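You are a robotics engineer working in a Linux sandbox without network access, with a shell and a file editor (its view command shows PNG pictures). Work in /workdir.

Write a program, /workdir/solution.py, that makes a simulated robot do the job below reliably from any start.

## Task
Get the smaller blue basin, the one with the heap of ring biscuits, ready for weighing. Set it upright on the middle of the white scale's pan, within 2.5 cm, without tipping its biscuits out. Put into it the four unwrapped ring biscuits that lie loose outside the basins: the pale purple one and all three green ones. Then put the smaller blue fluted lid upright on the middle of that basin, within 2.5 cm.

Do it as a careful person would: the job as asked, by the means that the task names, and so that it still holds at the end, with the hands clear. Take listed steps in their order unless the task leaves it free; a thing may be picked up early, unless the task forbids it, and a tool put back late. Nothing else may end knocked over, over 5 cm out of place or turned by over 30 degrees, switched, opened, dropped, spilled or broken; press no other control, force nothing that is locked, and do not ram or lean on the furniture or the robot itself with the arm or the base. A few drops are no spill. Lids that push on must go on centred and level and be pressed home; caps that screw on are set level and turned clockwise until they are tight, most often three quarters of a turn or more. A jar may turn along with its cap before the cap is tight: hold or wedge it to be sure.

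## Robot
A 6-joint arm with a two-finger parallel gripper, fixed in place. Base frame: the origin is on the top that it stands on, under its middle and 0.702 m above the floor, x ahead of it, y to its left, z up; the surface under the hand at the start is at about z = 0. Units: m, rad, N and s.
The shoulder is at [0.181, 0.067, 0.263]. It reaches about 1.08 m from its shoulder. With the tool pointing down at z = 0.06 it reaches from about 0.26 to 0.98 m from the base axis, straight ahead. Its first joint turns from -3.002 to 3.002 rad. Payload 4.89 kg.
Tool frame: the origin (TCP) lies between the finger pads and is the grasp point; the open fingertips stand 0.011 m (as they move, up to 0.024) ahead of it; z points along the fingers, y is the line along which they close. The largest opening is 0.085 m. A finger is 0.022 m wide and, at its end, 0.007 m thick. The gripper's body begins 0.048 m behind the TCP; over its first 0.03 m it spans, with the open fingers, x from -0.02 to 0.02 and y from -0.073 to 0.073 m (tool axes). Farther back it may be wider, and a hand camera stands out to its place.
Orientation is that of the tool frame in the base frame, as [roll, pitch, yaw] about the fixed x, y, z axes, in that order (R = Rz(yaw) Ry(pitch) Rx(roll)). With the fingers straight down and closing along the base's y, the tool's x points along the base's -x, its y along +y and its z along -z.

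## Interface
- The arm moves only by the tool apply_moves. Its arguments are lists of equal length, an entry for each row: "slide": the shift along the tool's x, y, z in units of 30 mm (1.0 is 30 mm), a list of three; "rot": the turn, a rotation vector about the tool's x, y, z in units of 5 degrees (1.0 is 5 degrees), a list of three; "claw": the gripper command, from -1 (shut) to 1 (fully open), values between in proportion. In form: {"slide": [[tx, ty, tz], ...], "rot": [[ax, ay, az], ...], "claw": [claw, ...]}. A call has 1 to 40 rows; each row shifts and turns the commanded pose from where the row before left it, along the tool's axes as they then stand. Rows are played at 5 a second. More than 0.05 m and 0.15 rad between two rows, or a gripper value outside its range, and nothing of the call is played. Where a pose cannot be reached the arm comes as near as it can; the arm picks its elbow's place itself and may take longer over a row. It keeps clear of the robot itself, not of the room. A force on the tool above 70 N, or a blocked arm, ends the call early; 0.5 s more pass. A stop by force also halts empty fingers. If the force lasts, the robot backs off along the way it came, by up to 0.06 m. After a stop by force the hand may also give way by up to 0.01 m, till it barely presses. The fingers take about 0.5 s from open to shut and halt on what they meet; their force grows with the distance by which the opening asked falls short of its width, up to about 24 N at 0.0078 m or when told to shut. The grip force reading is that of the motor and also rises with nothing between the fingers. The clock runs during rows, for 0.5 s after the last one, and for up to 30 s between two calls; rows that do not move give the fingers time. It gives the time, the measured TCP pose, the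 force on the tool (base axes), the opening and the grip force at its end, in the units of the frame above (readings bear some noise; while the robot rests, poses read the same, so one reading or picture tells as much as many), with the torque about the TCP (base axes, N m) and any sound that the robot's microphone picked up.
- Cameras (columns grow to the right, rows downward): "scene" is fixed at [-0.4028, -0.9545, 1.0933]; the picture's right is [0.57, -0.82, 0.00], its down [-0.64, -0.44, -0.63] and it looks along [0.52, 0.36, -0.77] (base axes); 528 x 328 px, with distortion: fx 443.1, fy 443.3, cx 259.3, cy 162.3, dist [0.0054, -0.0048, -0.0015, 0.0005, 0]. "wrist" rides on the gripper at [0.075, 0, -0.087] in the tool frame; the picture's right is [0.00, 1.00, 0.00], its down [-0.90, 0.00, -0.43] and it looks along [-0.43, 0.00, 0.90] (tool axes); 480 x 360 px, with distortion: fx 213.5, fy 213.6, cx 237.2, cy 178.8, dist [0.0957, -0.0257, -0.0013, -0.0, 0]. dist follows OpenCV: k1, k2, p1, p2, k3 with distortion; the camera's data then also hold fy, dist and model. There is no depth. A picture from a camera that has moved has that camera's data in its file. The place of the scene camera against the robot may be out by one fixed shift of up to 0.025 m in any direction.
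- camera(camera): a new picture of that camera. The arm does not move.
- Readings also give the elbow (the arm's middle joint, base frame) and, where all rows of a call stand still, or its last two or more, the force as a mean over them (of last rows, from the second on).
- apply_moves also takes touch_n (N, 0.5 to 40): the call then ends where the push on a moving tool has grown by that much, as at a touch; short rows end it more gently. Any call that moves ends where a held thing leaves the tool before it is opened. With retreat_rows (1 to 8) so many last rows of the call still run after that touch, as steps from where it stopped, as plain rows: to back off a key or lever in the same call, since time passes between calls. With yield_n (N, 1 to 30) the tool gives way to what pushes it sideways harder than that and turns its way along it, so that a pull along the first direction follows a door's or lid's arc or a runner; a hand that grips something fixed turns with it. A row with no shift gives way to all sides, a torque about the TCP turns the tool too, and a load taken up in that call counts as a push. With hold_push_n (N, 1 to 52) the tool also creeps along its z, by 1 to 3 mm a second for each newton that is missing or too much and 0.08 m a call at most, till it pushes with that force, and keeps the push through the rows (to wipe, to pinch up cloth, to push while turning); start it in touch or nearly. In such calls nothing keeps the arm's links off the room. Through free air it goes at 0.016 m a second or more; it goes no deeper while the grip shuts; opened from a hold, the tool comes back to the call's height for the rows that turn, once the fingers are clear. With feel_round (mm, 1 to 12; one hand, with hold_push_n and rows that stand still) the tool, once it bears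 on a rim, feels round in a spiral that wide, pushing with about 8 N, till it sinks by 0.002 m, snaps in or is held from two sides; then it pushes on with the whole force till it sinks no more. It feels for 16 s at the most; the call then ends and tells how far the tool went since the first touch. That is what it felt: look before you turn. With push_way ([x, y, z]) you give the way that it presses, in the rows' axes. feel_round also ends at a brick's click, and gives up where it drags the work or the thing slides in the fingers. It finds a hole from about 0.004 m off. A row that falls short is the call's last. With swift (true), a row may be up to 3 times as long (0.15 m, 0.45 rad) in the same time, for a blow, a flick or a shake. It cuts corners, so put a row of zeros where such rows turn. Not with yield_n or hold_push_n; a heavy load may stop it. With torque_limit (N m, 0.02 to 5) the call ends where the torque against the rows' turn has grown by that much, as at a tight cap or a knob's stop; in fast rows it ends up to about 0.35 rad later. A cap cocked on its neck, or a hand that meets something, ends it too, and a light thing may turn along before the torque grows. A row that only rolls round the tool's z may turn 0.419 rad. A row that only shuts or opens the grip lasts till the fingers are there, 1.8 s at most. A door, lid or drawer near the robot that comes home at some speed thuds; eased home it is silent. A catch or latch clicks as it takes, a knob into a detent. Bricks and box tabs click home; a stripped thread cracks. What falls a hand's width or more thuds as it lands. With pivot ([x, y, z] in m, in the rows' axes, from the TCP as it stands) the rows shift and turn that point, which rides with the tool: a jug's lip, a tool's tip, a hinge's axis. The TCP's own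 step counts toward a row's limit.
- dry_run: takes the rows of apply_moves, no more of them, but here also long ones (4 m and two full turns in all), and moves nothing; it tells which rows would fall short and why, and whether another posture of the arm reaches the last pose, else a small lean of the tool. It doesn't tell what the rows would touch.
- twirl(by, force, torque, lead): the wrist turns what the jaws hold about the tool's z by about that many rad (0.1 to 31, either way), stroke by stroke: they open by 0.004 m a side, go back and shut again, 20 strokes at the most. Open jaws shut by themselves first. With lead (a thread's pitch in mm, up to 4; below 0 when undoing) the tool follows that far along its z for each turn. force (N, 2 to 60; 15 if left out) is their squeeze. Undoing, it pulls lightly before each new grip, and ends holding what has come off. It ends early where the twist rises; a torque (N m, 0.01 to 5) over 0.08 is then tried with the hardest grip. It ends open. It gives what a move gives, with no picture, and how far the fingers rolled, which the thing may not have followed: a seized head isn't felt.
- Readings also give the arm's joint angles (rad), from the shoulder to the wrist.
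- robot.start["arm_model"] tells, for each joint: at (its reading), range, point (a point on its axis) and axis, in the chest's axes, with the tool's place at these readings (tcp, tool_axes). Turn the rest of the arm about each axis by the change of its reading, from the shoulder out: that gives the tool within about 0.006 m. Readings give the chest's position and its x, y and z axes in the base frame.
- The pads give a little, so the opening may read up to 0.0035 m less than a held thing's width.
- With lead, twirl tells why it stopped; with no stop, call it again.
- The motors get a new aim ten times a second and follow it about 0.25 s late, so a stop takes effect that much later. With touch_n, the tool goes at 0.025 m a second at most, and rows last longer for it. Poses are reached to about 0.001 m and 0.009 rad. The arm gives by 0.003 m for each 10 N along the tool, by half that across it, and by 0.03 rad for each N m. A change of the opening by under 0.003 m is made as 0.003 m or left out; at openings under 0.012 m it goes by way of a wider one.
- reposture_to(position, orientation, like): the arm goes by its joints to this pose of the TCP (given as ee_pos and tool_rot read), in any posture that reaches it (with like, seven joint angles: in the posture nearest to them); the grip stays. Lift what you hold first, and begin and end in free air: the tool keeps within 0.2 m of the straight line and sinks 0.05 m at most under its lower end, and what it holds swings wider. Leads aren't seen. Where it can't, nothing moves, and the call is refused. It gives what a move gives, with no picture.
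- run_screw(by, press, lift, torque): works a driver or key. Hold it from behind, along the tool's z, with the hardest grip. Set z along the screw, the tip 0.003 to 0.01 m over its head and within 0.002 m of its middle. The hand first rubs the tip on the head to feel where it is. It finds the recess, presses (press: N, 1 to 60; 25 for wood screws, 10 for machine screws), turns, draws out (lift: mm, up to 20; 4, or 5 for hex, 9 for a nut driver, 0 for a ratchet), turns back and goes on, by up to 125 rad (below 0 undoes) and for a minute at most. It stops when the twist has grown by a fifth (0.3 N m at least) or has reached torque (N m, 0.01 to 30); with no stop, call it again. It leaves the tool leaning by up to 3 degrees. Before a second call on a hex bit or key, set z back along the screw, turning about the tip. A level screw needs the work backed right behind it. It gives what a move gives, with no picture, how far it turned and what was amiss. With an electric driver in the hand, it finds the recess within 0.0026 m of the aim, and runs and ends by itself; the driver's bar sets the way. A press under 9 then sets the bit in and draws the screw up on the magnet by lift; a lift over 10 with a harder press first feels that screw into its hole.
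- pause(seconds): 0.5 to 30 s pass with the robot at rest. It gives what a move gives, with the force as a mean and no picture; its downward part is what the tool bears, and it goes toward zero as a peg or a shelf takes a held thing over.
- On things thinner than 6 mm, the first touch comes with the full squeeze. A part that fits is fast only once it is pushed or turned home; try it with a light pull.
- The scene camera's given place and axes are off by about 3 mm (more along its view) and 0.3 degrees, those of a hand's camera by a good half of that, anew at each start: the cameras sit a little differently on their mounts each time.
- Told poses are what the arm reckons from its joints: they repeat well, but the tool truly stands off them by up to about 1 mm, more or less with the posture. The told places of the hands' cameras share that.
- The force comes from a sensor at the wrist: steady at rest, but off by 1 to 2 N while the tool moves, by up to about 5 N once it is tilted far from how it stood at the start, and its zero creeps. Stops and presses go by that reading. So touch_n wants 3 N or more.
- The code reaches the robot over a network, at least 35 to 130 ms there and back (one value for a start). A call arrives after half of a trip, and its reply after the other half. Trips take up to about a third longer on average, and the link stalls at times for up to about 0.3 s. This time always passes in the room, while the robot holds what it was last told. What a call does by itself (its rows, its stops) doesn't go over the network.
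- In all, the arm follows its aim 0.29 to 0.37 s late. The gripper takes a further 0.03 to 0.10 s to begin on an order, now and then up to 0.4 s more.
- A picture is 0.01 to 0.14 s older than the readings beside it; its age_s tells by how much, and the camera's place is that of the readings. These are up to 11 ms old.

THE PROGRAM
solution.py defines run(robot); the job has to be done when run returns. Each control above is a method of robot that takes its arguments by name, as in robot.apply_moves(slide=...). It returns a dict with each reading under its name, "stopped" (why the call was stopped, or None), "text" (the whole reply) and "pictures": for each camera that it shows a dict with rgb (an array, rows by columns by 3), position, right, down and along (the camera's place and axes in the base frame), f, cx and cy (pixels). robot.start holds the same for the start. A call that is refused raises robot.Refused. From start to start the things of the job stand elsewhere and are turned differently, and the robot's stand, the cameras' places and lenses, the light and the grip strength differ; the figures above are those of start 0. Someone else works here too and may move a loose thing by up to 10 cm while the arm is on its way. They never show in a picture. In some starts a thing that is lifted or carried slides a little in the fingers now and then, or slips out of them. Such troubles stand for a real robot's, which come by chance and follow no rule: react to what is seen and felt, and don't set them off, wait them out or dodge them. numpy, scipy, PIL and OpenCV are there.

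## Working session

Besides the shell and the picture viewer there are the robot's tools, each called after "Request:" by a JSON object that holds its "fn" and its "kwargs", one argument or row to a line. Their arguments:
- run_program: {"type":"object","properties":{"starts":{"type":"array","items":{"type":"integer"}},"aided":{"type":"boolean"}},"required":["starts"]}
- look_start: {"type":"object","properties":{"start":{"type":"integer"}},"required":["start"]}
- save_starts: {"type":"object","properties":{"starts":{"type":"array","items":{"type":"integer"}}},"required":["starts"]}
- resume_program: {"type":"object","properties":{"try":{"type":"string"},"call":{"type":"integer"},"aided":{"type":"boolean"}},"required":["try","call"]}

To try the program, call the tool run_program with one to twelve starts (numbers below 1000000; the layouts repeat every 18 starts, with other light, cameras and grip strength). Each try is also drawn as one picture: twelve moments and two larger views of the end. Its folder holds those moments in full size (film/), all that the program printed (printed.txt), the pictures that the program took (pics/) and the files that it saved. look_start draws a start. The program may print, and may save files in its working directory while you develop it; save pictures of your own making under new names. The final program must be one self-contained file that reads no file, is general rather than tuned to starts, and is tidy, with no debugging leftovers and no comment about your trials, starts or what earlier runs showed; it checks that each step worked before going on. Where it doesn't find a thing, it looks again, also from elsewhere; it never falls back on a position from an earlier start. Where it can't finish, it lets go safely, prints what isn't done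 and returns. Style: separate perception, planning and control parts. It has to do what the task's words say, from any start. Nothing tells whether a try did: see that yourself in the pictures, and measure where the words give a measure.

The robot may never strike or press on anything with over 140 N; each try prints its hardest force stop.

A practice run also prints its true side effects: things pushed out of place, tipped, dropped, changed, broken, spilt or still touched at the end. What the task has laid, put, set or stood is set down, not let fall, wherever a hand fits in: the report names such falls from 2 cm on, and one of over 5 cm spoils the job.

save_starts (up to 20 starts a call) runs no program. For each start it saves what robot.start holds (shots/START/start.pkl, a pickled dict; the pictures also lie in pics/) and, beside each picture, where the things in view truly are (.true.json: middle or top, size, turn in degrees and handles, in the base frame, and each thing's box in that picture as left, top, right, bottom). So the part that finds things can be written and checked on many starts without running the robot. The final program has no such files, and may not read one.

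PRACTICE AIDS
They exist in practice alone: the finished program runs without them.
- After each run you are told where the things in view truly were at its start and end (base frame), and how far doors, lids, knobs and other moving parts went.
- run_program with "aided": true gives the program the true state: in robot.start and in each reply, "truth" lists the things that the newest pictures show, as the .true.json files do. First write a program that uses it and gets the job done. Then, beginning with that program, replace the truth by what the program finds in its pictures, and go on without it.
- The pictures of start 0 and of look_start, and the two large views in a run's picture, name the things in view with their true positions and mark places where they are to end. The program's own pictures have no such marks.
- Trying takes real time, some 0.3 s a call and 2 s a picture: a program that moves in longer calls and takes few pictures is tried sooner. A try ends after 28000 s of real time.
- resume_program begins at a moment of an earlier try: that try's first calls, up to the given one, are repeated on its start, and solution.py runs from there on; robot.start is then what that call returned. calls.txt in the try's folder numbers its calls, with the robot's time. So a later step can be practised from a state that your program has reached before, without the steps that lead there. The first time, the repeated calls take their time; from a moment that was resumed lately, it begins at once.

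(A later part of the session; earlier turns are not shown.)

Request:
{"fn": "run_program", "kwargs": {
  "starts": [36,43,44,47,53,30],
  "aided": true
}}

```text
start 36: the program ran to its end; ended at 399 s after 263 calls; force stops 0; side effects: none; picture: runs/016_start36/film.png
truly, at the start (base frame, m): small serving basin middle [0.379, -0.406, 0.034], turned 135.0 degrees; scale pan top [0.16, -0.8, 0.043], turned 16.0 degrees; ring biscuit middle [0.578, -0.38, 0.007], turned -92.0 degrees; ring biscuit middle [0.674, -0.535, 0.008], turned -13.0 degrees; ring biscuit middle [0.187, -0.581, 0.014], turned 149.0 degrees; ring biscuit middle [0.478, -0.485, 0.008], turned 17.0 degrees; small fluted lid middle [0.335, -0.73, 0.028], turned 132.0 degrees
truly, at the end (base frame, m): small serving basin middle [0.157, -0.8, 0.077], turned -164.0 degrees; small fluted lid middle [0.157, -0.799, 0.125], turned -164.0 degrees; digital scale middle [0.164, -0.816, 0.024], turned 16.0 degrees; wallet flap middle [0.009, -0.807, 0.026], turned to -0.0 degrees (shut 0.0, open 175.0); paper receipt middle [0.007, -0.777, 0.019], its own corners [[0.048, -0.759, 0.019], [0.017, -0.733, 0.019], [-0.035, -0.795, 0.019], [-0.004, -0.82, 0.019]], 100% lying open; leather wallet middle [0.005, -0.81, 0.013], turned 132.0 degrees; ring biscuit packet middle [0.034, -0.925, 0.015], turned 144.0 degrees; ring biscuit packet middle [0.045, -0.965, 0.026], turned -171.0 degrees; phone neck holder middle [0.175, -1.073, 0.015], turned 135.0 degrees; ring biscuit packet middle [-0.016, -0.927, 0.023], turned -172.0 degrees; ring biscuit packet middle [-0.038, -0.892, 0.023], turned 173.0 degrees; four-ring packet middle [0.407, -0.62, 0.012], turned 131.0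 degrees; full carrier bag middle [0.516, -0.652, 0.029], turned 123.0 degrees; ring biscuit packet middle [-0.001, -1.092, 0.015], turned 149.0 degrees; four-ring packet middle [-0.144, -0.863, 0.013], turned 136.0 degrees
truly, parts that move: scale tare key slides from 0 (shut) to 2 (open) mm: -0 at the start, -0 to -0 on the way, -0 at the end; scale power key slides from 0 (shut) to 2 (open) mm: -0 at the start, -0 to -0 on the way, -0 at the end; wallet flap turns from 0 (shut) to 175 (open) degrees: -0 at the start, -0 to -0 on the way, -0 at the end
faults ['slip_ring', 'move_basin', 'move_scale']
Looking again, as the basin is not where it was.
Looking again, as the scale is not where it was.
Looking again, as what was held slipped out of the fingers.
The job is done.
calls 263 time 398.4 cpu 58.5

start 43: the program ran to its end; ended at 550 s after 1499 calls; force stops 0; side effects: biscuit broken; picture: runs/016_start43/film.png
truly, at the start (base frame, m): small serving basin middle [0.355, -0.019, 0.034], turned -180.0 degrees; scale pan top [0.479, -0.453, 0.043], turned 61.0 degrees; ring biscuit middle [0.5, -0.03, 0.007], turned 180.0 degrees; ring biscuit middle [0.534, 0.061, 0.008], turned -91.0 degrees; ring biscuit middle [0.243, -0.568, 0.014], turned 71.0 degrees; ring biscuit middle [0.478, 0.162, 0.008], turned -86.0 degrees; small fluted lid middle [0.553, -0.28, 0.028], turned 177.0 degrees; full carrier bag middle [0.625, -0.097, 0.029], turned 168.0 degrees; four-ring packet middle [0.527, -0.153, 0.012], turned 173.0 degrees; lid middle [0.82, 0.08, 0.059], turned -90.0 degrees; food box middle [0.82, 0.08, 0.03], turned -90.0 degrees; lid middle [0.98, 0.06, 0.167], turned -180.0 degrees; ring biscuit middle [0.37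, -0.038, 0.03], turned -166.0 degrees; sample packet middle [0.89, -0.055, 0.009], turned -160.0 degrees; ring biscuit middle [0.382, 0.012, 0.025], turned 126.0 degrees; ring biscuit middle [0.332, -0.039, 0.026], turned -100.0 degrees
truly, at the end (base frame, m): small serving basin middle [0.48, -0.459, 0.077], turned -119.0 degrees; scale pan top [0.479, -0.453, 0.043], turned 61.0 degrees; ring biscuit middle [0.441, -0.454, 0.066], turned 144.0 degrees; ring biscuit middle [-13.099, -7.3, -60.695], turned 165.0 degrees; ring biscuit middle [0.412, -0.444, 0.062], turned -172.0 degrees; ring biscuit middle [0.523, -0.464, 0.068], turned 157.0 degrees; small fluted lid middle [0.553, -0.28, 0.028], turned 177.0 degrees
truly, parts that move: scale tare key slides from 0 (shut) to 2 (open) mm: -0 at the start, -0 to -0 on the way, -0 at the end; scale power key slides from 0 (shut) to 2 (open) mm: -0 at the start, -0 to -0 on the way, -0 at the end; wallet flap turns from 0 (shut) to 175 (open) degrees: -0 at the start, -0 to -0 on the way, -0 at the end
faults ['slip_ring', 'move_ring', 'slip_lid']
Looking again, as what was held slipped out of the fingers.
Looking again, as the ring biscuit is not where it was.
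Looking again, as what was held slipped out of the fingers.
What slipped by the basin lies nowhere outside it, so it is taken to have fallen in.
Looking again, as there is no clear way for the arm.
Looking again, as there is no clear way for the arm.
Looking again, as there is no clear way for the arm.
While letting go, the arm fell short of its aim.
Looking again, as there is no clear way for the arm.
While letting go, the arm fell short of its aim.
Looking again, as there is no clear way for the arm.
While letting go, the arm fell short of its aim.
Looking again, as there is no clear way for the arm.
While letting go, the arm fell short of its aim.
Looking again, as there is no clear way for the arm.
While letting go, the arm fell short of its aim.
Looking again, as there is no clear way for the arm.
While letting go, the arm fell short of its aim.
Looking again, as there is no clear way for the arm.
While letting go, the arm fell short of its aim.
Looking again, as there is no clear way for the arm.
While letting go, the arm fell short of its aim.
Looking again, as there is no clear way for the arm.
While letting go, the arm fell short of its aim.
Looking again, as there is no clear way for the arm.
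While letting go, the arm fell short of its aim.
Looking again, as there is no clear way for the arm.
While letting go, the arm fell short of its aim.
Looking again, as there is no clear way for the arm.
While letting go, the arm fell short of its aim.
Looking again, as there is no clear way for the arm.
While letting go, the arm fell short of its aim.
Looking again, as there is no clear way for the arm.
While letting go, the arm fell short of its aim.
Looking again, as there is no clear way for the arm.
While letting go, the arm fell short of its aim.
While letting go, the arm fell short of its aim.
Stopped, as too many attempts failed. Not done: put the lid on the basin.
calls 1499 time 549.5 cpu 149.8

start 44: the program ran to its end; ended at 406 s after 302 calls; force stops 0; side effects: none; picture: runs/016_start44/film.png
truly, at the start (base frame, m): small serving basin middle [0.414, -0.442, 0.034], turned 135.0 degrees; scale pan top [0.195, -0.836, 0.043], turned 16.0 degrees; ring biscuit middle [0.455, -0.566, 0.007], turned 52.0 degrees; ring biscuit middle [0.644, -0.77, 0.008], turned -60.0 degrees; ring biscuit middle [0.165, -0.603, 0.014], turned -131.0 degrees; ring biscuit middle [0.549, -0.515, 0.008], turned -132.0 degrees; small fluted lid middle [0.371, -0.766, 0.028], turned 132.0 degrees; ring biscuit middle [0.384, -0.439, 0.026], turned -145.0 degrees; ring biscuit middle [0.352, -0.462, 0.019], turned -38.0 degrees; ring biscuit middle [0.412, -0.465, 0.03], turned 149.0 degrees; ring biscuit middle [0.37, -0.448, 0.011], turned 32.0 degrees; ring biscuit middle [0.404, -0.433, 0.011], turned -74.0 degrees; ring biscuit middle [0.43, -0.45, 0.017], turned -118.0 degrees; ring biscuit middle [0.455, -0.439, 0.025], turned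 81.0 degrees; ring biscuit middle [0.396, -0.488, 0.011], turned -28.0 degrees; crumpled film bag middle [0.131, -0.46, 0.008], its own corners [[0.121, -0.392, 0.008], [0.067, -0.436, 0.009], [0.137, -0.522, 0.007], [0.191, -0.478, 0.007]], 100% lying open
truly, at the end (base frame, m): small serving basin middle [0.199, -0.838, 0.077], turned -164.0 degrees; small fluted lid middle [0.199, -0.838, 0.125], turned -163.0 degrees; digital scale middle [0.199, -0.851, 0.024], turned 16.0 degrees; scale tare key middle [0.27, -0.909, 0.033], slid to -0.0 (shut 0.0, open 0.002); rubber scrap middle [0.2, -0.673, 0.008], turned 135.0 degrees; wallet flap middle [0.044, -0.843, 0.026], turned to -0.0 degrees (shut 0.0, open 175.0); paper receipt middle [0.042, -0.812, 0.019], its own corners [[0.083, -0.794, 0.019], [0.052, -0.769, 0.019], [0.001, -0.83, 0.019], [0.031, -0.856, 0.019]], 100% lying open; leather wallet middle [0.04, -0.846, 0.013], turned 132.0 degrees; ring biscuit packet middle [0.069, -0.96, 0.015], turned 144.0 degrees; ring biscuit packet middle [0.081, -1.001, 0.026], turned -171.0 degrees; four-ring packet middle [0.443, -0.655, 0.012], turned 131.0 degrees; ring biscuit packet middle [0.019, -0.962, 0.023], turned -172.0 degrees; phone neck holder middle [0.211, -1.109, 0.015], turned 135.0 degrees; ring biscuit packet middle [-0.003, -0.927, 0.023], turned 173.0 degrees; full carrier bag middle [0.553, -0.686, 0.029], turned 123.0 degrees; ring biscuit packet middle [0.003, -1.036, 0.045], turned -128.0 degrees
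truly, parts that move: wallet flap turns from 0 (shut) to 175 (open) degrees: -0 at the start, -0 to -0 on the way, -0 at the end; scale tare key slides from 0 (shut) to 2 (open) mm: -0 at the start, -0 to -0 on the way, -0 at the end; scale power key slides from 0 (shut) to 2 (open) mm: -0 at the start, -0 to -0 on the way, -0 at the end
faults ['slip_ring', 'move_scale', 'move_basin']
Looking again, as the basin is not where it was.
Looking again, as the scale is not where it was.
Looking again, as what was held slipped out of the fingers.
The job is done.
calls 302 time 406.2 cpu 77.6

start 47: the program ran to its end; ended at 349 s after 247 calls; force stops 0; side effects: none; picture: runs/016_start47/film.png
truly, at the start (base frame, m): small serving basin middle [0.343, -0.371, 0.034], turned 135.0 degrees; scale pan top [0.124, -0.765, 0.043], turned 16.0 degrees; ring biscuit middle [0.422, -0.504, 0.007], turned 22.0 degrees; ring biscuit middle [0.522, -0.413, 0.008], turned 39.0 degrees; ring biscuit middle [0.106, -0.537, 0.014], turned 170.0 degrees; ring biscuit middle [0.57, -0.345, 0.008], turned 178.0 degrees; small fluted lid middle [0.3, -0.695, 0.028], turned 132.0 degrees; large fluted lid middle [-0.272, -0.564, 0.27], turned 126.0 degrees; wallet flap middle [-0.027, -0.772, 0.026], turned to -0.0 degrees (shut 0.0, open 175.0); ring biscuit packet middle [-0.073, -0.857, 0.023], turned 173.0 degrees; paper receipt middle [-0.029, -0.742, 0.019], its own corners [[0.012, -0.724, 0.019], [-0.018, -0.698, 0.019], [-0.07, -0.759, 0.019], [-0.039, -0.785, 0.019]], 100% lying open; four-ring packet middle [-0.179, -0.828, 0.013], turned 136.0 degrees; leather wallet middle [-0.03, -0.775, 0.013], turned 132.0 degrees; four-ring packet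 middle [-0.176, -0.917, 0.043], turned -159.0 degrees; four-ring packet middle [-0.111, -0.905, 0.03], turned 156.0 degrees; four-ring packet middle [-0.129, -0.873, 0.014], turned 133.0 degrees
truly, at the end (base frame, m): small serving basin middle [0.123, -0.769, 0.077], turned -164.0 degrees; small fluted lid middle [0.122, -0.771, 0.125], turned -164.0 degrees; scale tare key middle [0.199, -0.838, 0.033], slid to -0.0 (shut 0.0, open 0.002); digital scale middle [0.129, -0.78, 0.024], turned 16.0 degrees; wallet flap middle [-0.027, -0.772, 0.026], turned to -0.0 degrees (shut 0.0, open 175.0); rubber scrap middle [0.129, -0.602, 0.008], turned 135.0 degrees; paper receipt middle [-0.029, -0.742, 0.019], its own corners [[0.012, -0.724, 0.019], [-0.018, -0.698, 0.019], [-0.07, -0.759, 0.019], [-0.039, -0.785, 0.019]], 100% lying open; ring biscuit packet middle [-0.002, -0.889, 0.015], turned 144.0 degrees; ring biscuit packet middle [0.01, -0.93, 0.026], turned -171.0 degrees; leather wallet middle [-0.03, -0.775, 0.013], turned 132.0 degrees; phone neck holder middle [0.14, -1.038, 0.015], turned 135.0 degrees; ring biscuit packet middle [-0.051, -0.891, 0.023], turned -172.0 degrees; ring biscuit packet middle [-0.073, -0.857, 0.023], turned 173.0 degrees; ring biscuit packet middle [-0.068, -0.965, 0.045], turned -128.0 degrees; four-ring packet middle [0.374, -0.583, 0.012], turned 130.0 degrees; ring biscuit packet middle [-0.064, -0.955, 0.029], turned 169.0 degrees
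truly, parts that move: wallet flap turns from 0 (shut) to 175 (open) degrees: -0 at the start, -0 to -0 on the way, -0 at the end; scale tare key slides from 0 (shut) to 2 (open) mm: -0 at the start, -0 to -0 on the way, -0 at the end; scale power key slides from 0 (shut) to 2 (open) mm: -0 at the start, -0 to -0 on the way, -0 at the end
faults ['move_basin', 'slip_ring', 'move_ring']
Looking again, as the basin is not where it was.
Looking again, as the ring biscuit is not where it was.
Looking again, as what was held slipped out of the fingers.
The job is done.
calls 247 time 348.9 cpu 57.2

start 53: the program ran to its end; ended at 425 s after 796 calls; force stops 0; side effects: none; picture: runs/016_start53/film.png
truly, at the start (base frame, m): small serving basin middle [0.414, -0.442, 0.034], turned 135.0 degrees; scale pan top [0.195, -0.836, 0.043], turned 16.0 degrees; ring biscuit middle [0.526, -0.502, 0.007], turned 136.0 degrees; ring biscuit middle [0.687, -0.593, 0.008], turned 130.0 degrees; ring biscuit middle [0.004, -0.689, 0.014], turned 103.0 degrees; ring biscuit middle [0.472, -0.569, 0.008], turned -54.0 degrees; small fluted lid middle [0.371, -0.766, 0.028], turned 132.0 degrees; ring biscuit middle [0.412, -0.465, 0.03], turned 149.0 degrees; ring biscuit middle [0.384, -0.439, 0.026], turned -145.0 degrees; ring biscuit middle [0.455, -0.439, 0.025], turned 81.0 degrees; ring biscuit middle [0.352, -0.462, 0.019], turned -38.0 degrees; ring biscuit middle [0.43, -0.45, 0.017], turned -118.0 degrees; ring biscuit middle [0.396, -0.488, 0.011], turned -28.0 degrees; ring biscuit middle [0.37, -0.448, 0.011], turned 32.0 degrees; ring biscuit middle [0.404, -0.433, 0.011], turned -74.0 degrees; ring biscuit middle [0.464, -0.424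, 0.011], turned 129.0 degrees
truly, at the end (base frame, m): small serving basin middle [0.196, -0.835, 0.077], turned -164.0 degrees; scale pan top [0.195, -0.836, 0.043], turned 16.0 degrees; ring biscuit middle [0.171, -0.811, 0.068], turned 117.0 degrees; ring biscuit middle [0.687, -0.593, 0.008], turned 130.0 degrees; ring biscuit middle [0.044, -0.705, 0.014], turned 87.0 degrees; ring biscuit middle [0.175, -0.8, 0.053], turned -132.0 degrees; small fluted lid middle [0.371, -0.766, 0.028], turned 132.0 degrees; ring biscuit middle [0.222, -0.796, 0.067], turned 137.0 degrees; ring biscuit middle [0.208, -0.785, 0.053], turned -170.0 degrees; ring biscuit middle [0.181, -0.865, 0.068], turned -86.0 degrees; ring biscuit middle [0.185, -0.843, 0.053], turned -14.0 degrees; ring biscuit middle [0.219, -0.825, 0.053], turned -63.0 degrees; ring biscuit middle [0.22, -0.849, 0.06], turned -132.0 degrees; ring biscuit middle [0.181, -0.879, 0.053], turned 91.0 degrees; paper receipt middle [0.042, -0.812, 0.019], its own corners [[0.083, -0.794, 0.019], [0.052, -0.769, 0.019], [0.001, -0.83, 0.019], [0.031, -0.856, 0.019]], 100% lying open; rubber scrap middle [0.2, -0.673, 0.008], turned 135.0 degrees
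truly, parts that move: wallet flap turns from 0 (shut) to 175 (open) degrees: -0 at the start, -0 to -0 on the way, -0 at the end
faults ['move_basin', 'move_ring', 'slip_ring']
Looking again, as the basin is not where it was.
Looking again, as the ring biscuit is not where it was.
Looking again, as what was held slipped out of the fingers.
Looking again, as there is no clear way for the arm.
Looking again, as there is no clear way for the arm.
Looking again, as there is no clear way for the arm.
Looking again, as there is no clear way for the arm.
Looking again, as there is no clear way for the arm.
Looking again, as there is no clear way for the arm.
Looking again, as there is no clear way for the arm.
Looking again, as there is no clear way for the arm.
Looking again, as there is no clear way for the arm.
Looking again, as there is no clear way for the arm.
Looking again, as there is no clear way for the arm.
Looking again, as there is no clear way for the arm.
Looking again, as there is no clear way for the arm.
Looking again, as there is no clear way for the arm.
Looking again, as there is no clear way for the arm.
Looking again, as there is no clear way for the arm.
Looking again, as there is no clear way for the arm.
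Looking again, as there is no clear way for the arm.
Stopped, as too many attempts failed. Not done: put the loose biscuits into the basin; put the lid on the basin.
calls 796 time 425.2 cpu 85.5

start 30: the program ran to its end; ended at 409 s after 250 calls; force stops 0; side effects: small fluted lid was let fall 2 cm into its place; picture: runs/016_start30/film.png
truly, at the start (base frame, m): small serving basin middle [0.379, -0.406, 0.034], turned 135.0 degrees; scale pan top [0.16, -0.8, 0.043], turned 16.0 degrees; ring biscuit middle [0.573, -0.364, 0.007], turned 44.0 degrees; ring biscuit middle [0.667, -0.753, 0.008], turned 114.0 degrees; ring biscuit middle [0.21, -0.497, 0.014], turned -89.0 degrees; ring biscuit middle [0.521, -0.462, 0.008], turned -122.0 degrees; small fluted lid middle [0.335, -0.73, 0.028], turned 132.0 degrees; large fluted lid middle [-0.237, -0.6, 0.27], turned 126.0 degrees; crumpled film bag middle [0.096, -0.424, 0.008], its own corners [[0.086, -0.357, 0.008], [0.032, -0.401, 0.009], [0.101, -0.487, 0.007], [0.156, -0.443, 0.007]], 100% lying open; spare self-seal bag middle [-0.31, -0.474, 0.25], its own corners [[-0.252, -0.44, 0.249], [-0.313, -0.406, 0.249], [-0.366, -0.503, 0.25], [-0.304, -0.537, 0.251]], 100% lying open; top self-seal bag middle [-0.311, -0.471, 0.252], its own corners [[-0.251, -0.44, 0.251], [-0.311, -0.403, 0.251], [-0.369, -0.497, 0.252], [-0.309, -0.534, 0.252]], 100% lying open; rubber scrap middle [0.165, -0.637, 0.008], turned 135.0 degrees; cloth-covered box middle [-0.365, -0.513, 0.126], turned 135.0 degrees; ring biscuit middle [0.317, -0.427, 0.019], turned -38.0 degrees; paper receipt middle [0.007, -0.777, 0.019], its own corners [[0.048, -0.759, 0.019], [0.017, -0.733,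 0.019], [-0.035, -0.795, 0.019], [-0.004, -0.82, 0.019]], 100% lying open
truly, at the end (base frame, m): small serving basin middle [0.164, -0.805, 0.077], turned -163.0 degrees; small fluted lid middle [0.165, -0.803, 0.132], turned -159.0 degrees; scale tare key middle [0.235, -0.874, 0.033], slid to -0.0 (shut 0.0, open 0.002); digital scale middle [0.164, -0.815, 0.024], turned 16.0 degrees; rubber scrap middle [0.165, -0.637, 0.008], turned 135.0 degrees; phone neck holder middle [0.175, -1.073, 0.015], turned 135.0 degrees; wallet flap middle [0.009, -0.807, 0.026], turned to -0.0 degrees (shut 0.0, open 175.0); ring biscuit packet middle [0.045, -0.965, 0.026], turned -171.0 degrees; ring biscuit packet middle [0.034, -0.925, 0.015], turned 144.0 degrees; paper receipt middle [0.007, -0.777, 0.019], its own corners [[0.048, -0.759, 0.019], [0.017, -0.733, 0.019], [-0.035, -0.795, 0.019], [-0.004, -0.82, 0.019]], 100% lying open; leather wallet middle [0.005, -0.81, 0.013], turned 132.0 degrees; four-ring packet middle [0.408, -0.62, 0.012], turned 131.0 degrees; ring biscuit packet middle [-0.016, -0.927, 0.023], turned -172.0 degrees; ring biscuit packet middle [-0.038, -0.892, 0.023], turned 173.0 degrees; full carrier bag middle [0.517, -0.651, 0.029], turned 123.0 degrees; ring biscuit packet middle [-0.033, -1.001, 0.045], turned -128.0 degrees
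truly, parts that move: scale tare key slides from 0 (shut) to 2 (open) mm: -0 at the start, -0 to -0 on the way, -0 at the end; scale power key slides from 0 (shut) to 2 (open) mm: -0 at the start, -0 to -0 on the way, -0 at the end; wallet flap turns from 0 (shut) to 175 (open) degrees: -0 at the start, -0 to -0 on the way, -0 at the end
faults ['move_ring', 'slip_lid', 'move_scale']
Looking again, as the scale is not where it was.
Looking again, as there is no clear way for the arm.
Looking again, as what was held slipped out of the fingers.
The job is done.
calls 250 time 408.4 cpu 91.5
```

```bash
cd /workdir && grep -nE "PRINT|thud|crack" runs/016_start43/log.txt | cut -c1-140 | head -12; n=$(grep -n "FAULT slip_ring" runs/016_start43/log.txt | cut -d: -f1); sed -n "$((n-6)),$((n+8))p" runs/016_start43/log.txt | cut -c1-220; echo ......; n=$(grep -n "slipped out" runs/016_start43/log.txt | sed -n 2p | cut -d: -f1); sed -n "$((n-12)),$((n+3))p" runs/016_start43/log.txt | cut -c1-260; echo .....; n=$(grep -n "no clear way" runs/016_start43/log.txt | head -1 | cut -d: -f1); grep -v " DRY " runs/016_start43/log.txt | grep -B8 -m1 "no clear way" | cut -c1-200;  sed -n "$((n-3)),$((n))p" runs/016_start43/log.txt | cut -c1-330
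```

```text
102:PRINT Looking again, as what was held slipped out of the fingers.
181:PRINT FAULT move_ring [-0.004 -0.078  0.   ]
186:PRINT Looking again, as the ring biscuit is not where it was.
216:PRINT FAULT slip_ring 21/25 at [ 0.421 -0.437  0.172]
220:PRINT Looking again, as what was held slipped out of the fingers.
276:PRINT What slipped by the basin lies nowhere outside it, so it is taken to have fallen in.
349:PRINT Looking again, as there is no clear way for the arm.
424:PRINT Looking again, as there is no clear way for the arm.
499:PRINT Looking again, as there is no clear way for the arm.
502:PRINT While letting go, the arm fell short of its aim.
575:PRINT Looking again, as there is no clear way for the arm.
578:PRINT While letting go, the arm fell short of its aim.
185 t=276.7 take_ring>go>follow rows=4 p=[0.2505, -0.5679, 0.0332] rpy=[-180.0, -38.0, 180.0] F=[2.1, 1.7, 0.7] T=[-0.2, 0.2, 0.12] gap=0.056 sq=0.0  
186 t=278.0 take_ring>take_ring>grip_gently rows=2 p=[0.2504, -0.568, 0.0332] rpy=[-180.0, -38.0, 180.0] F=[2.3, 1.3, 0.9] T=[-0.14, 0.2, 0.1] gap=0.036 sq=6.0  
187 t=279.8 lay_ring_in_basin>go>follow rows=5 p=[0.2504, -0.5681, 0.061] rpy=[-180.0, -38.0, 180.0] F=[2.5, 1.8, 0.5] T=[-0.21, 0.26, 0.13] gap=0.036 sq=5.3  
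189 t=282.8 carry_>carry>follow rows=8 p=[0.2851, -0.4931, 0.1208] rpy=[-164.0, -23.0, 144.0] F=[1.4, 0.9, 0.6] T=[-0.13, 0.15, 0.05] gap=0.036 sq=5.5  
190 t=285.1 carry_>carry>follow rows=8 p=[0.3367, -0.4503, 0.1716] rpy=[-164.0, -7.0, 114.0] F=[0.8, 0.9, 0.4] T=[-0.15, 0.1, 0.02] gap=0.036 sq=5.2  
191 t=287.5 carry_>carry>follow rows=9 p=[0.421, -0.4373, 0.1718] rpy=[-175.0, 1.0, 78.0] F=[0.2, 0.3, 0.0] T=[-0.06, 0.04, 0.02] gap=0.036 sq=5.0  
PRINT FAULT slip_ring 21/25 at [ 0.421 -0.437  0.172]
192 t=288.8 lay_ring_in_basin>reach>carry_ rows=2 p=[0.4209, -0.4373, 0.1718] rpy=[-175.0, 1.0, 78.0] F=[0.4, 0.9, 0.4] T=[-0.15, 0.07, 0.03] gap=0.0477 sq=0.2  
193 t=289.9 lay_ring_in_basin>reach>carry_ rows=2 p=[0.4209, -0.4373, 0.1718] rpy=[-175.0, 1.0, 78.0] F=[0.4, 0.4, 0.0] T=[-0.09, 0.07, 0.01] gap=0.0477 sq=0.1  
194 t=291.2 lay_ring_in_basin>reach>carry_ rows=2 p=[0.4209, -0.4373, 0.1717] rpy=[-175.0, 1.0, 78.0] F=[0.3, 0.5, 0.1] T=[-0.09, 0.06, 0.01] gap=0.0336 sq=0.1  
PRINT Looking again, as what was held slipped out of the fingers.
195 t=292.4 _draw_back>_release>open rows=2 p=[0.4209, -0.4373, 0.1717] rpy=[-175.0, 1.0, 78.0] F=[0.2, 0.6, 0.5] T=[-0.11, 0.04, 0.01] gap=0.0456 sq=0.0  
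196 t=293.9 _draw_back>go>follow rows=4 p=[0.4251, -0.4371, 0.2212] rpy=[-175.0, 1.0, 78.0] F=[0.4, 0.7, -0.2] T=[-0.14, 0.1, 0.02] gap=0.0456 sq=0.1  
198 t=295.9 _take_pair>reach>follow rows=5 p=[0.4423, -0.5045, 0.2115] rpy=[180.0, -13.0, 72.0] F=[-0.2, 0.5, -0.6] T=[-0.05, -0.03, 0.0] gap=0.0456 sq=0.0  
199 picture wrist ['_check', '_take_pair', 'picture']
......
183 t=272.2 take_ring>go>follow rows=4 p=[0.2615, -0.5681, 0.0479] rpy=[-180.0, -38.0, 180.0] F=[2.4, 1.3, 1.5] T=[-0.15, 0.17, 0.11] gap=0.056 sq=0.0  
184 t=275.2 take_ring>take_ring>feel_toward rows=13 p=[0.2465, -0.5688, 0.0281] rpy=[-180.0, -38.0, 180.0] F=[2.6, 1.6, 2.1] T=[-0.2, 0.2, 0.13] gap=0.056 sq=0.0 stopped in row 12: the force on the tool changed by as much as was asked; the commanded pose now l
185 t=276.7 take_ring>go>follow rows=4 p=[0.2505, -0.5679, 0.0332] rpy=[-180.0, -38.0, 180.0] F=[2.1, 1.7, 0.7] T=[-0.2, 0.2, 0.12] gap=0.056 sq=0.0  
186 t=278.0 take_ring>take_ring>grip_gently rows=2 p=[0.2504, -0.568, 0.0332] rpy=[-180.0, -38.0, 180.0] F=[2.3, 1.3, 0.9] T=[-0.14, 0.2, 0.1] gap=0.036 sq=6.0  
187 t=279.8 lay_ring_in_basin>go>follow rows=5 p=[0.2504, -0.5681, 0.061] rpy=[-180.0, -38.0, 180.0] F=[2.5, 1.8, 0.5] T=[-0.21, 0.26, 0.13] gap=0.036 sq=5.3  
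189 t=282.8 carry_>carry>follow rows=8 p=[0.2851, -0.4931, 0.1208] rpy=[-164.0, -23.0, 144.0] F=[1.4, 0.9, 0.6] T=[-0.13, 0.15, 0.05] gap=0.036 sq=5.5  
190 t=285.1 carry_>carry>follow rows=8 p=[0.3367, -0.4503, 0.1716] rpy=[-164.0, -7.0, 114.0] F=[0.8, 0.9, 0.4] T=[-0.15, 0.1, 0.02] gap=0.036 sq=5.2  
191 t=287.5 carry_>carry>follow rows=9 p=[0.421, -0.4373, 0.1718] rpy=[-175.0, 1.0, 78.0] F=[0.2, 0.3, 0.0] T=[-0.06, 0.04, 0.02] gap=0.036 sq=5.0  
PRINT FAULT slip_ring 21/25 at [ 0.421 -0.437  0.172]
192 t=288.8 lay_ring_in_basin>reach>carry_ rows=2 p=[0.4209, -0.4373, 0.1718] rpy=[-175.0, 1.0, 78.0] F=[0.4, 0.9, 0.4] T=[-0.15, 0.07, 0.03] gap=0.0477 sq=0.2  
193 t=289.9 lay_ring_in_basin>reach>carry_ rows=2 p=[0.4209, -0.4373, 0.1718] rpy=[-175.0, 1.0, 78.0] F=[0.4, 0.4, 0.0] T=[-0.09, 0.07, 0.01] gap=0.0477 sq=0.1  
194 t=291.2 lay_ring_in_basin>reach>carry_ rows=2 p=[0.4209, -0.4373, 0.1717] rpy=[-175.0, 1.0, 78.0] F=[0.3, 0.5, 0.1] T=[-0.09, 0.06, 0.01] gap=0.0336 sq=0.1  
PRINT Looking again, as what was held slipped out of the fingers.
195 t=292.4 _draw_back>_release>open rows=2 p=[0.4209, -0.4373, 0.1717] rpy=[-175.0, 1.0, 78.0] F=[0.2, 0.6, 0.5] T=[-0.11, 0.04, 0.01] gap=0.0456 sq=0.0  
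196 t=293.9 _draw_back>go>follow rows=4 p=[0.4251, -0.4371, 0.2212] rpy=[-175.0, 1.0, 78.0] F=[0.4, 0.7, -0.2] T=[-0.14, 0.1, 0.02] gap=0.0456 sq=0.1  
198 t=295.9 _take_pair>reach>follow rows=5 p=[0.4423, -0.5045, 0.2115] rpy=[180.0, -13.0, 72.0] F=[-0.2, 0.5, -0.6] T=[-0.05, -0.03, 0.0] gap=0.0456 sq=0.0  
.....
237 t=355.2 _take_pair>go>follow rows=5 p=[0.5919, -0.6251, 0.4233] rpy=[-180.0, 8.0, 128.0] F=[-0.3, -0.1, -0.3] T=[-0.02, -0.03, 0.01] gap=0.0456 sq=0.0  
238 picture wrist ['_overview', '_take_pair', 'picture']
   rings (1.1s): p [ 0.214 -1.104  0.003] 2.43, p [ 0.259 -1.146  0.003] 2.11, p [ 0.278 -1.05   0.03 ] 2.52, p [ 0.281 -1.043  0.037] 2.33, g [ 0.316 -1.182  0.014] 2.31, p [ 0.316 -1.117  0.014] 2.0
239 picture scene ['_wider_looks', '_look_at_scene', 'picture']
   confirm lid (0.3s): [-0.1742 -0.3781  0.0044] yaw 169.8 tilt 0.0 match 0.63 err [-727.2  -98.1   -1.6] dyaw -7.2
   search lid (8.6s): [-0.1735 -0.3761  0.0051] yaw 171.2 tilt 0.0 match 0.63 err [-726.5  -96.1   -0.9] dyaw -5.8
   rings (0.9s): g [-0.085 -0.6    0.003] 2.19
PRINT What slipped by the basin lies nowhere outside it, so it is taken to have fallen in.
PRINT Looking again, as there is no clear way for the arm.
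309 DRY would fall short: row 10, 11, 12, 13, 14, 15, 16 (row 10: the arm would meet the robot's body; short by 0.031 m and 0.0 rad; no clear posture reaches the last pose from here; it does with the tool turned by [0.244, -0.07, 0.052] rad about the base axes)
310 DRY would fall short: row 10, 11, 12, 13, 14, 15, 16 (row 10: the arm would meet the robot's body; short by 0.029 m and 0.017 rad; no clear posture reaches the last pose from here; it does with the tool turned by [-0.017, -0.506, 0.157] rad about the base axes)
311 DRY would fall short: row 12, 13, 14, 15, 16 (row 12: the arm would meet the robot's body; short by 0.059 m and 0.035 rad; no clear posture reaches the last pose from here; it does with the tool turned by [-0.017, -0.506, 0.157] rad about the base axes)
PRINT Looking again, as there is no clear way for the arm.
```

```bash
cd /workdir && f=runs/016_start53/log.txt; n=$(grep -n "FAULT slip_ring" $f | cut -d: -f1); sed -n "$((n-4)),$((n+24))p" $f | cut -c1-250; echo ....;  f=runs/016_start30/log.txt; grep -v " DRY " $f | grep -B9 -A6 "no clear way" | cut -c1-200; grep -c DRY $f
```

```text
180 t=222.2 take_ring>go>follow rows=4 p=[0.0073, -0.6911, 0.0329] rpy=[-180.0, -38.0, 105.0] F=[0.3, -1.2, -1.6] T=[0.26, 0.08, 0.03] gap=0.0563 sq=0.1  
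181 t=223.5 take_ring>take_ring>grip_gently rows=2 p=[0.0073, -0.6911, 0.0328] rpy=[-180.0, -38.0, 105.0] F=[0.3, -1.3, -1.7] T=[0.28, 0.09, 0.02] gap=0.0371 sq=11.8  
182 t=225.2 lay_ring_in_basin>go>follow rows=5 p=[0.0074, -0.6911, 0.0609] rpy=[-180.0, -38.0, 105.0] F=[0.3, -1.6, -2.4] T=[0.38, 0.11, 0.01] gap=0.0371 sq=11.7  
184 t=227.9 carry_>carry>follow rows=6 p=[0.0303, -0.7068, 0.1209] rpy=[-173.0, -33.0, 92.0] F=[-0.2, -1.3, -1.5] T=[0.26, 0.04, -0.03] gap=0.0371 sq=11.7  
PRINT FAULT slip_ring 4/20 at [ 0.03  -0.707  0.121]
185 t=229.2 lay_ring_in_basin>reach>carry_ rows=2 p=[0.0304, -0.7068, 0.1209] rpy=[-173.0, -33.0, 92.0] F=[-0.4, -1.5, -1.7] T=[0.3, 0.01, -0.05] gap=0.0486 sq=0.0  
186 t=230.2 lay_ring_in_basin>reach>carry_ rows=2 p=[0.0303, -0.7068, 0.1209] rpy=[-173.0, -33.0, 92.0] F=[-0.2, -1.2, -1.3] T=[0.23, 0.04, -0.02] gap=0.0486 sq=0.2  
187 t=231.5 lay_ring_in_basin>reach>carry_ rows=2 p=[0.0303, -0.7068, 0.1209] rpy=[-173.0, -33.0, 92.0] F=[-0.5, -1.5, -1.6] T=[0.29, 0.01, -0.06] gap=0.0339 sq=0.1  
PRINT Looking again, as what was held slipped out of the fingers.
188 t=232.8 _draw_back>_release>open rows=2 p=[0.0303, -0.7068, 0.1209] rpy=[-173.0, -33.0, 92.0] F=[-0.3, -1.2, -1.5] T=[0.26, 0.02, -0.04] gap=0.0458 sq=0.1  
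189 t=234.3 _draw_back>go>follow rows=4 p=[0.0366, -0.7333, 0.1622] rpy=[-173.0, -33.0, 92.0] F=[0.9, -1.6, -1.6] T=[0.29, 0.14, 0.06] gap=0.0458 sq=0.1  
190 DRY would fall short: row 7, 8, 9, 10 (row 7: the arm would meet the robot's body; short by 0.015 m and 0.017 rad; no clear posture reaches the last pose from here; it does with the tool turned by [0.052, 0.244, 0.052] rad about the base axes)
191 DRY would fall short: row 7, 8, 9, 10 (row 7: the arm would meet the robot's body; short by 0.038 m and 0.105 rad; no clear posture reaches the last pose from here; it does with the tool turned by [-0.384, 0.367, 0.0] rad about the base axes)
192 DRY would fall short: row 7, 8, 9, 10 (row 7: the arm would meet the robot's body; short by 0.053 m and 0.14 rad; no clear posture reaches the last pose from here; it does with the tool turned by [-0.384, 0.367, 0.0] rad about the base axes)
193 DRY would fall short: row 9, 10 (row 9: the arm would meet the robot's body; short by 0.006 m and 0.0 rad; no clear posture reaches the last pose from here; it does with the tool turned by [0.052, 0.262, 0.017] rad about the base axes)
194 DRY would fall short: row 6, 7, 8, 9, 10 (row 6: the arm would meet the robot's body; short by 0.006 m and 0.017 rad; no clear posture reaches the last pose from here; it does with the tool turned by [0.052, 0.262, 0.017] rad about the base axes)
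195 DRY would fall short: row 6, 7, 8, 9, 10 (row 6: the arm would meet the robot's body; short by 0.017 m and 0.035 rad; no clear posture reaches the last pose from here; it does with the tool turned by [0.052, 0.262, 0.017] rad about the base axes)
196 DRY would fall short: row 8, 9, 10 (row 8: the arm would meet the robot's body; short by 0.015 m and 0.017 rad; no clear posture reaches the last pose from here; it does with the tool turned by [0.052, 0.262, 0.017] rad about the base axes)
197 DRY would fall short: row 7, 8, 9, 10 (row 7: the arm would meet the robot's body; short by 0.054 m and 0.087 rad; no clear posture reaches the last pose from here; it does with the tool turned by [0.122, 0.227, 0.0] rad about the base axes)
198 DRY would fall short: row 9, 10 (row 9: the arm would meet the robot's body; short by 0.016 m and 0.017 rad; no clear posture reaches the last pose from here; it does with the tool turned by [0.122, 0.227, 0.0] rad about the base axes)
199 DRY would fall short: row 7, 8, 9, 10 (row 7: the arm would meet the robot's body; short by 0.06 m and 0.105 rad; no clear posture reaches the last pose from here; it does with the tool turned by [-0.07, 0.244, 0.017] rad about the base axes)
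200 DRY would fall short: row 7, 8, 9, 10 (row 7: the arm would meet the robot's body; short by 0.027 m and 0.052 rad; no clear posture reaches the last pose from here; it does with the tool turned by [-0.07, 0.244, 0.017] rad about the base axes)
202 t=237.6 _take_pair>reach>follow rows=7 p=[0.1813, -0.8618, 0.2271] rpy=[-180.0, -2.0, 99.0] F=[-0.6, -0.2, -0.7] T=[0.03, -0.09, 0.0] gap=0.0458 sq=0.0  
203 picture wrist ['_check', '_take_pair', 'picture']
204 t=239.1 _take_pair>go>follow rows=4 p=[0.2219, -0.855, 0.2261] rpy=[180.0, -2.0, 100.0] F=[-0.7, -0.3, -0.5] T=[0.05, -0.12, 0.0] gap=0.0458 sq=0.0  
205 picture wrist ['_check', '_take_pair', 'picture']
   confirm basin (0.5s): [ 0.1965 -0.8314  0.0455] yaw -164.2 tilt 0.0 match 0.88 err [0.5 3.6 2.5] dyaw -0.2
   search basin (0.6s): [ 0.1965 -0.8314  0.0455] yaw -164.2 tilt 0.0 match 0.88 err [0.5 3.6 2.5] dyaw -0.2
206 DRY would fall short: row 9, 10 (row 9: the arm would meet the robot's body; short by 0.005 m and 0.0 rad; no clear posture reaches the last pose from here; it does with the tool turned by [-0.07, 0.244, 0.052] rad about the base axes)
....
   confirm basin (0.4s): [ 0.1645 -0.8023  0.0475] yaw -163.8 tilt 0.0 match 0.89 err [0.5 2.7 4.5] dyaw -0.8
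   search basin (0.4s): [ 0.1645 -0.8023  0.0475] yaw -163.8 tilt 0.0 match 0.89 err [0.5 2.7 4.5] dyaw -0.8
144 t=240.9 _take_pair>reach>follow rows=14 p=[0.6299, -0.6969, 0.2186] rpy=[180.0, 18.0, 98.0] F=[-0.5, -0.1, -0.4] T=[-0.01, -0.09, 0.03] gap=0.0444 sq=0.0  
145 picture wrist ['_check_ring', '_take_pair', 'picture']
146 t=242.5 _take_pair>go>follow rows=4 p=[0.6705, -0.6929, 0.2176] rpy=[180.0, 18.0, 98.0] F=[-0.5, -0.1, 0.1] T=[0.0, -0.07, 0.05] gap=0.0444 sq=0.1  
147 picture wrist ['_check_ring', '_take_pair', 'picture']
   rings (0.5s): g [ 0.664 -0.748  0.005] 0.25
PRINT FAULT move_ring [ 0.042 -0.004  0.   ]
148 t=244.7 take_ring>take_ring>open rows=2 p=[0.6704, -0.693, 0.2176] rpy=[180.0, 18.0, 98.0] F=[-0.7, -0.2, -0.2] T=[0.0, -0.09, 0.06] gap=0.0563 sq=0.2  
PRINT Looking again, as there is no clear way for the arm.
149 t=246.2 _draw_back>_release>open rows=2 p=[0.6704, -0.693, 0.2176] rpy=[180.0, 18.0, 98.0] F=[-0.5, -0.2, -0.1] T=[0.01, -0.07, 0.06] gap=0.0683 sq=0.1  
150 t=247.8 _draw_back>go>follow rows=4 p=[0.6684, -0.6784, 0.2653] rpy=[180.0, 18.0, 98.0] F=[-0.3, -0.1, -0.1] T=[-0.01, -0.05, 0.02] gap=0.0683 sq=0.0  
152 t=249.5 _take_pair>reach>follow rows=4 p=[0.675, -0.6988, 0.2144] rpy=[180.0, 17.0, 101.0] F=[0.0, -0.2, 0.5] T=[0.05, 0.01, 0.02] gap=0.0683 sq=0.2  
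153 picture wrist ['_check_ring', '_take_pair', 'picture']
154 t=251.1 _take_pair>go>follow rows=4 p=[0.7155, -0.6919, 0.2147] rpy=[-180.0, 18.0, 101.0] F=[-0.4, 0.4, 0.4] T=[-0.05, -0.06, 0.04] gap=0.0683 sq=0.2  
155 picture wrist ['_check_ring', '_take_pair', 'picture']
1
```

```bash
cd /workdir && f=runs/016_start43/log.txt; sed -n 84,135p $f | grep -v "picture" | cut -c1-330; grep -n -B3 -A3 "left the\|thud\|crack\|snap" runs/016_start43/calls.txt | cut -c1-250 | head -30; head -c 600 runs/016_start43/calls.txt
```

```text
   rings (0.6s): g [ 0.476  0.166 -0.012] 0.85, p [ 0.5   -0.031  0.001] 0.13, g [0.534 0.06  0.001] 0.27
66 t=103.2 take_ring>take_ring>open rows=2 p=[0.5906, 0.0576, 0.1706] rpy=[-180.0, -12.0, 157.0] F=[0.5, 0.1, 0.7] T=[-0.04, 0.07, 0.0] gap=0.0563 sq=0.0  
68 t=105.5 take_ring>reach>follow rows=6 p=[0.5338, 0.0607, 0.0771] rpy=[180.0, -0.0, 165.0] F=[0.4, 0.3, 0.9] T=[-0.05, 0.06, 0.01] gap=0.0563 sq=0.2  
   rings (0.3s): g [0.478 0.161 0.001] 0.75, p [ 0.5   -0.03   0.001] 0.58, g [0.534 0.061 0.001] 0.59
70 t=107.4 take_ring>go>follow rows=4 p=[0.534, 0.0607, 0.0445] rpy=[180.0, 0.0, 165.0] F=[0.1, 0.0, 0.7] T=[-0.02, 0.03, 0.0] gap=0.0563 sq=0.0  
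71 t=110.4 take_ring>take_ring>feel_toward rows=13 p=[0.5346, 0.0608, 0.0196] rpy=[180.0, 0.0, 165.0] F=[0.4, 0.3, 1.6] T=[-0.03, 0.03, 0.01] gap=0.0563 sq=0.1 stopped in row 12: the force on the tool changed by as much as was asked; the commanded pose now lies on the row's line, as far along as the tool got 
72 t=111.9 take_ring>go>follow rows=4 p=[0.5346, 0.0608, 0.0254] rpy=[180.0, 0.0, 165.0] F=[0.0, 0.1, 0.1] T=[-0.02, -0.01, 0.0] gap=0.0563 sq=0.0  
73 t=113.8 take_ring>take_ring>grip_gently rows=2 p=[0.5348, 0.0609, 0.0254] rpy=[-180.0, -0.0, 165.0] F=[0.1, 0.1, 0.0] T=[-0.03, 0.02, 0.0] gap=0.0355 sq=7.0  
74 t=115.0 take_ring>take_ring>grip_gently rows=2 p=[0.5348, 0.0609, 0.0254] rpy=[-180.0, -0.0, 165.0] F=[0.3, 0.0, 0.0] T=[0.01, 0.06, -0.01] gap=0.0355 sq=19.1  
75 t=116.7 lay_ring_in_basin>go>follow rows=5 p=[0.5343, 0.0609, 0.0534] rpy=[-180.0, -0.0, 165.0] F=[0.3, 0.6, 0.0] T=[-0.1, 0.04, -0.01] gap=0.0355 sq=18.5  
77 t=119.9 carry_>carry>follow rows=9 p=[0.4357, -0.1387, 0.0522] rpy=[-179.0, -3.0, 123.0] F=[0.4, 0.7, 0.3] T=[-0.11, 0.07, -0.01] gap=0.0355 sq=18.4  
78 t=122.6 carry_>carry>follow rows=10 p=[0.4158, -0.3333, 0.1645] rpy=[-175.0, -2.0, 84.0] F=[0.6, 1.1, 0.5] T=[-0.16, 0.08, 0.01] gap=0.0355 sq=18.3  
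79 t=125.2 carry_>carry>follow rows=10 p=[0.438, -0.4566, 0.1576] rpy=[-173.0, 0.0, 62.0] F=[0.5, 0.5, 1.0] T=[-0.1, 0.06, 0.02] gap=0.0355 sq=18.7  
   confirm basin (0.6s): [ 0.4775 -0.4578  0.0432] yaw -118.7 tilt 0.0 match 0.96 err [-2.5  0.2  0.2] dyaw 0.3
81 t=127.6 lay_ring_in_basin>go>follow rows=5 p=[0.4385, -0.4558, 0.1068] rpy=[-173.0, 0.0, 61.0] F=[0.3, 0.5, 1.0] T=[-0.07, 0.05, 0.02] gap=0.0355 sq=18.9  
82 t=131.2 _add_ring>lay_ring_in_basin>feel_toward rows=20 p=[0.4378, -0.4557, 0.0811] rpy=[-173.0, -0.0, 62.0] F=[0.5, 0.9, 2.5] T=[-0.09, 0.1, 0.02] gap=0.032 sq=0.1 stopped in row 14: the held thing left the tool; the commanded pose is now the measured one 
PRINT Looking again, as what was held slipped out of the fingers.
83 t=132.5 _draw_back>_release>open rows=2 p=[0.4377, -0.456, 0.0821] rpy=[-173.0, -0.0, 62.0] F=[-0.1, 0.8, 3.2] T=[-0.13, 0.02, 0.01] gap=0.044 sq=0.1  
84 t=134.0 _draw_back>go>follow rows=4 p=[0.4426, -0.4585, 0.1303] rpy=[-173.0, -0.0, 62.0] F=[0.1, 0.2, 0.5] T=[-0.05, 0.01, -0.01] gap=0.044 sq=0.0  
86 t=136.5 _take_pair>reach>follow rows=7 p=[0.4438, -0.5048, 0.212] rpy=[180.0, -12.0, 72.0] F=[-0.2, -0.2, -0.6] T=[0.04, -0.03, 0.0] gap=0.044 sq=0.0  
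88 t=138.1 _take_pair>go>follow rows=4 p=[0.4838, -0.5166, 0.2115] rpy=[-180.0, -13.0, 72.0] F=[-0.9, 0.3, 0.3] T=[-0.05, -0.12, -0.03] gap=0.044 sq=0.1  
   confirm basin (0.7s): [ 0.4785 -0.4592  0.0435] yaw -118.4 tilt 0.0 match 0.91 err [-1.5 -0.2  0.5] dyaw 0.6
   search basin (0.8s): [ 0.4785 -0.4592  0.0435] yaw -118.4 tilt 0.0 match 0.91 err [-1.5 -0.2  0.5] dyaw 0.6
91 t=142.8 _take_pair>reach>follow rows=12 p=[0.5164, -0.0867, 0.1686] rpy=[180.0, -12.0, 86.0] F=[-0.5, -0.1, -0.4] T=[0.04, -0.07, -0.03] gap=0.044 sq=0.0  
93 t=144.4 _take_pair>go>follow rows=4 p=[0.4757, -0.0841, 0.1693] rpy=[180.0, -12.0, 86.0] F=[0.3, -0.1, 0.2] T=[0.01, 0.06, 0.02] gap=0.044 sq=0.0  
   rings (0.5s): p [ 0.498 -0.031 -0.001] 0.51
95 t=146.6 take_ring>take_ring>open rows=2 p=[0.4757, -0.0841, 0.1692] rpy=[-180.0, -12.0, 86.0] F=[0.3, -0.4, 0.0] T=[0.05, 0.05, 0.02] gap=0.056 sq=0.0  
97 t=149.0 take_ring>reach>follow rows=6 p=[0.499, -0.0303, 0.0748] rpy=[-180.0, -0.0, 90.0] F=[0.1, -0.1, 0.7] T=[-0.01, 0.02, 0.0] gap=0.056 sq=0.1  
   rings (0.3s): p [ 0.498 -0.032 -0.001] 0.22, p [ 0.653 -0.047 -0.001] 1.92
99 t=150.9 take_ring>go>follow rows=4 p=[0.4981, -0.0329, 0.0423] rpy=[-180.0, -0.0, 90.0] F=[0.1, 0.4, 0.3] T=[-0.08, 0.02, 0.01] gap=0.056 sq=0.0  
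100 t=153.8 take_ring>take_ring>feel_toward rows=13 p=[0.4981, -0.0319, 0.0196] rpy=[-180.0, 0.0, 90.0] F=[0.2, 0.4, 1.4] T=[-0.07, 0.01, 0.0] gap=0.056 sq=0.1 stopped in row 12: the force on the tool changed by as much as was asked; the commanded pose now lies on the row's line, as far along as the tool got 
101 t=155.3 take_ring>go>follow rows=4 p=[0.4979, -0.0318, 0.0251] rpy=[-180.0, -0.0, 90.0] F=[0.3, 0.3, -0.2] T=[-0.06, 0.05, -0.01] gap=0.056 sq=0.0  
102 t=156.6 take_ring>take_ring>grip_gently rows=2 p=[0.4979, -0.0318, 0.0251] rpy=[-180.0, -0.0, 90.0] F=[-0.1, 0.4, 0.1] T=[-0.08, 0.0, 0.0] gap=0.0339 sq=0.1  
103 t=157.6 take_ring>take_ring>grip_gently rows=2 p=[0.4979, -0.0318, 0.0252] rpy=[-180.0, -0.0, 90.0] F=[-0.2, 0.2, 0.5] T=[-0.03, -0.02, -0.01] gap=0.0339 sq=8.8  
104 t=159.3 lay_ring_in_basin>go>follow rows=5 p=[0.4979, -0.0319, 0.0534] rpy=[-180.0, 0.0, 90.0] F=[0.4, 0.4, -0.6] T=[-0.06, 0.06, -0.01] gap=0.0339 sq=8.5  
106 t=162.2 carry_>carry>follow rows=8 p=[0.4213, -0.2089, 0.0599] rpy=[-177.0, -1.0, 78.0] F=[0.3, 0.8, 0.6] T=[-0.12, 0.05, 0.0] gap=0.0339 sq=9.4  
107 t=164.5 carry_>carry>follow rows=8 p=[0.4153, -0.3598, 0.1632] rpy=[-175.0, -1.0, 68.0] F=[0.2, 1.0, 0.6] T=[-0.16, 0.03, 0.01] gap=0.0339 sq=8.9  
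108 t=167.0 carry_>carry>follow rows=9 p=[0.4359, -0.4572, 0.1587] rpy=[-173.0, -0.0, 61.0] F=[0.7, 0.5, 1.0] T=[-0.07, 0.1, 0.01] gap=0.0339 sq=8.4  
   confirm basin (0.5s): [ 0.4779 -0.458   0.0434] yaw -118.6 tilt 0.0 match 0.95 err [-2.1  1.   0.4] dyaw 0.4
110 t=169.3 lay_ring_in_basin>go>follow rows=5 p=[0.4369, -0.4573, 0.1051] rpy=[-173.0, 0.0, 61.0] F=[0.3, 0.4, 1.0] T=[-0.07, 0.04, 0.02] gap=0.0339 sq=8.7  
111 t=172.3 _add_ring>lay_ring_in_basin>feel_toward rows=20 p=[0.437, -0.457, 0.0857] rpy=[-173.0, 0.0, 61.0] F=[0.3, 0.4, 1.1] T=[-0.08, 0.03, 0.0] gap=0.0339 sq=8.2 stopped in row 12: the force on the tool changed by as much as was asked; the commanded pose now lies on the row's line, as far along as the tool got 
112 t=173.5 lay_ring_in_basin>_release>open rows=2 p=[0.437, -0.457, 0.0857] rpy=[-173.0, 0.0, 62.0] F=[0.5, 0.6, 0.9] T=[-0.11, 0.07, 0.01] gap=0.0419 sq=0.1  
113 t=175.2 lay_ring_in_basin>go>follow rows=5 p=[0.4368, -0.4568, 0.1584] rpy=[-173.0, -0.0, 61.0] F=[-0.1, 0.4, 0.3] T=[-0.06, -0.02, 0.01] gap=0.0419 sq=0.0  
115 t=177.4 _take_pair>reach>follow rows=6 p=[0.4428, -0.505, 0.2128] rpy=[-180.0, -12.0, 72.0] F=[-0.2, 0.6, -0.3] T=[-0.07, -0.01, -0.01] gap=0.0419 sq=0.1  
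1 0.1 s camera
2 11.5 s dry_run
3 13.0 s apply_moves
4 13.1 s dry_run
5 16.0 s apply_moves
6 16.1 s camera
7 17.8 s apply_moves
8 17.8 s camera
9 21.0 s dry_run
10 23.1 s apply_moves
11 23.2 s camera
12 24.9 s apply_moves
13 24.9 s camera
14 27.7 s dry_run
15 29.8 s apply_moves
16 29.9 s camera
17 31.6 s apply_moves
18 31.6 s camera
19 34.7 s dry_run
20 38.7 s apply_moves
21 38.8 s camera
22 40.5 s apply_moves
23 40.5 s camera
24 43.3 s dry_run
25 45.4 s apply_moves
26 45.5 s camera
27 47.2 s apply_moves
28 47.3 s camera
29 49.8 s dry_run
30 51.6 s apply_moves
31 51.7 s camera
32 53.4 s apply_
```

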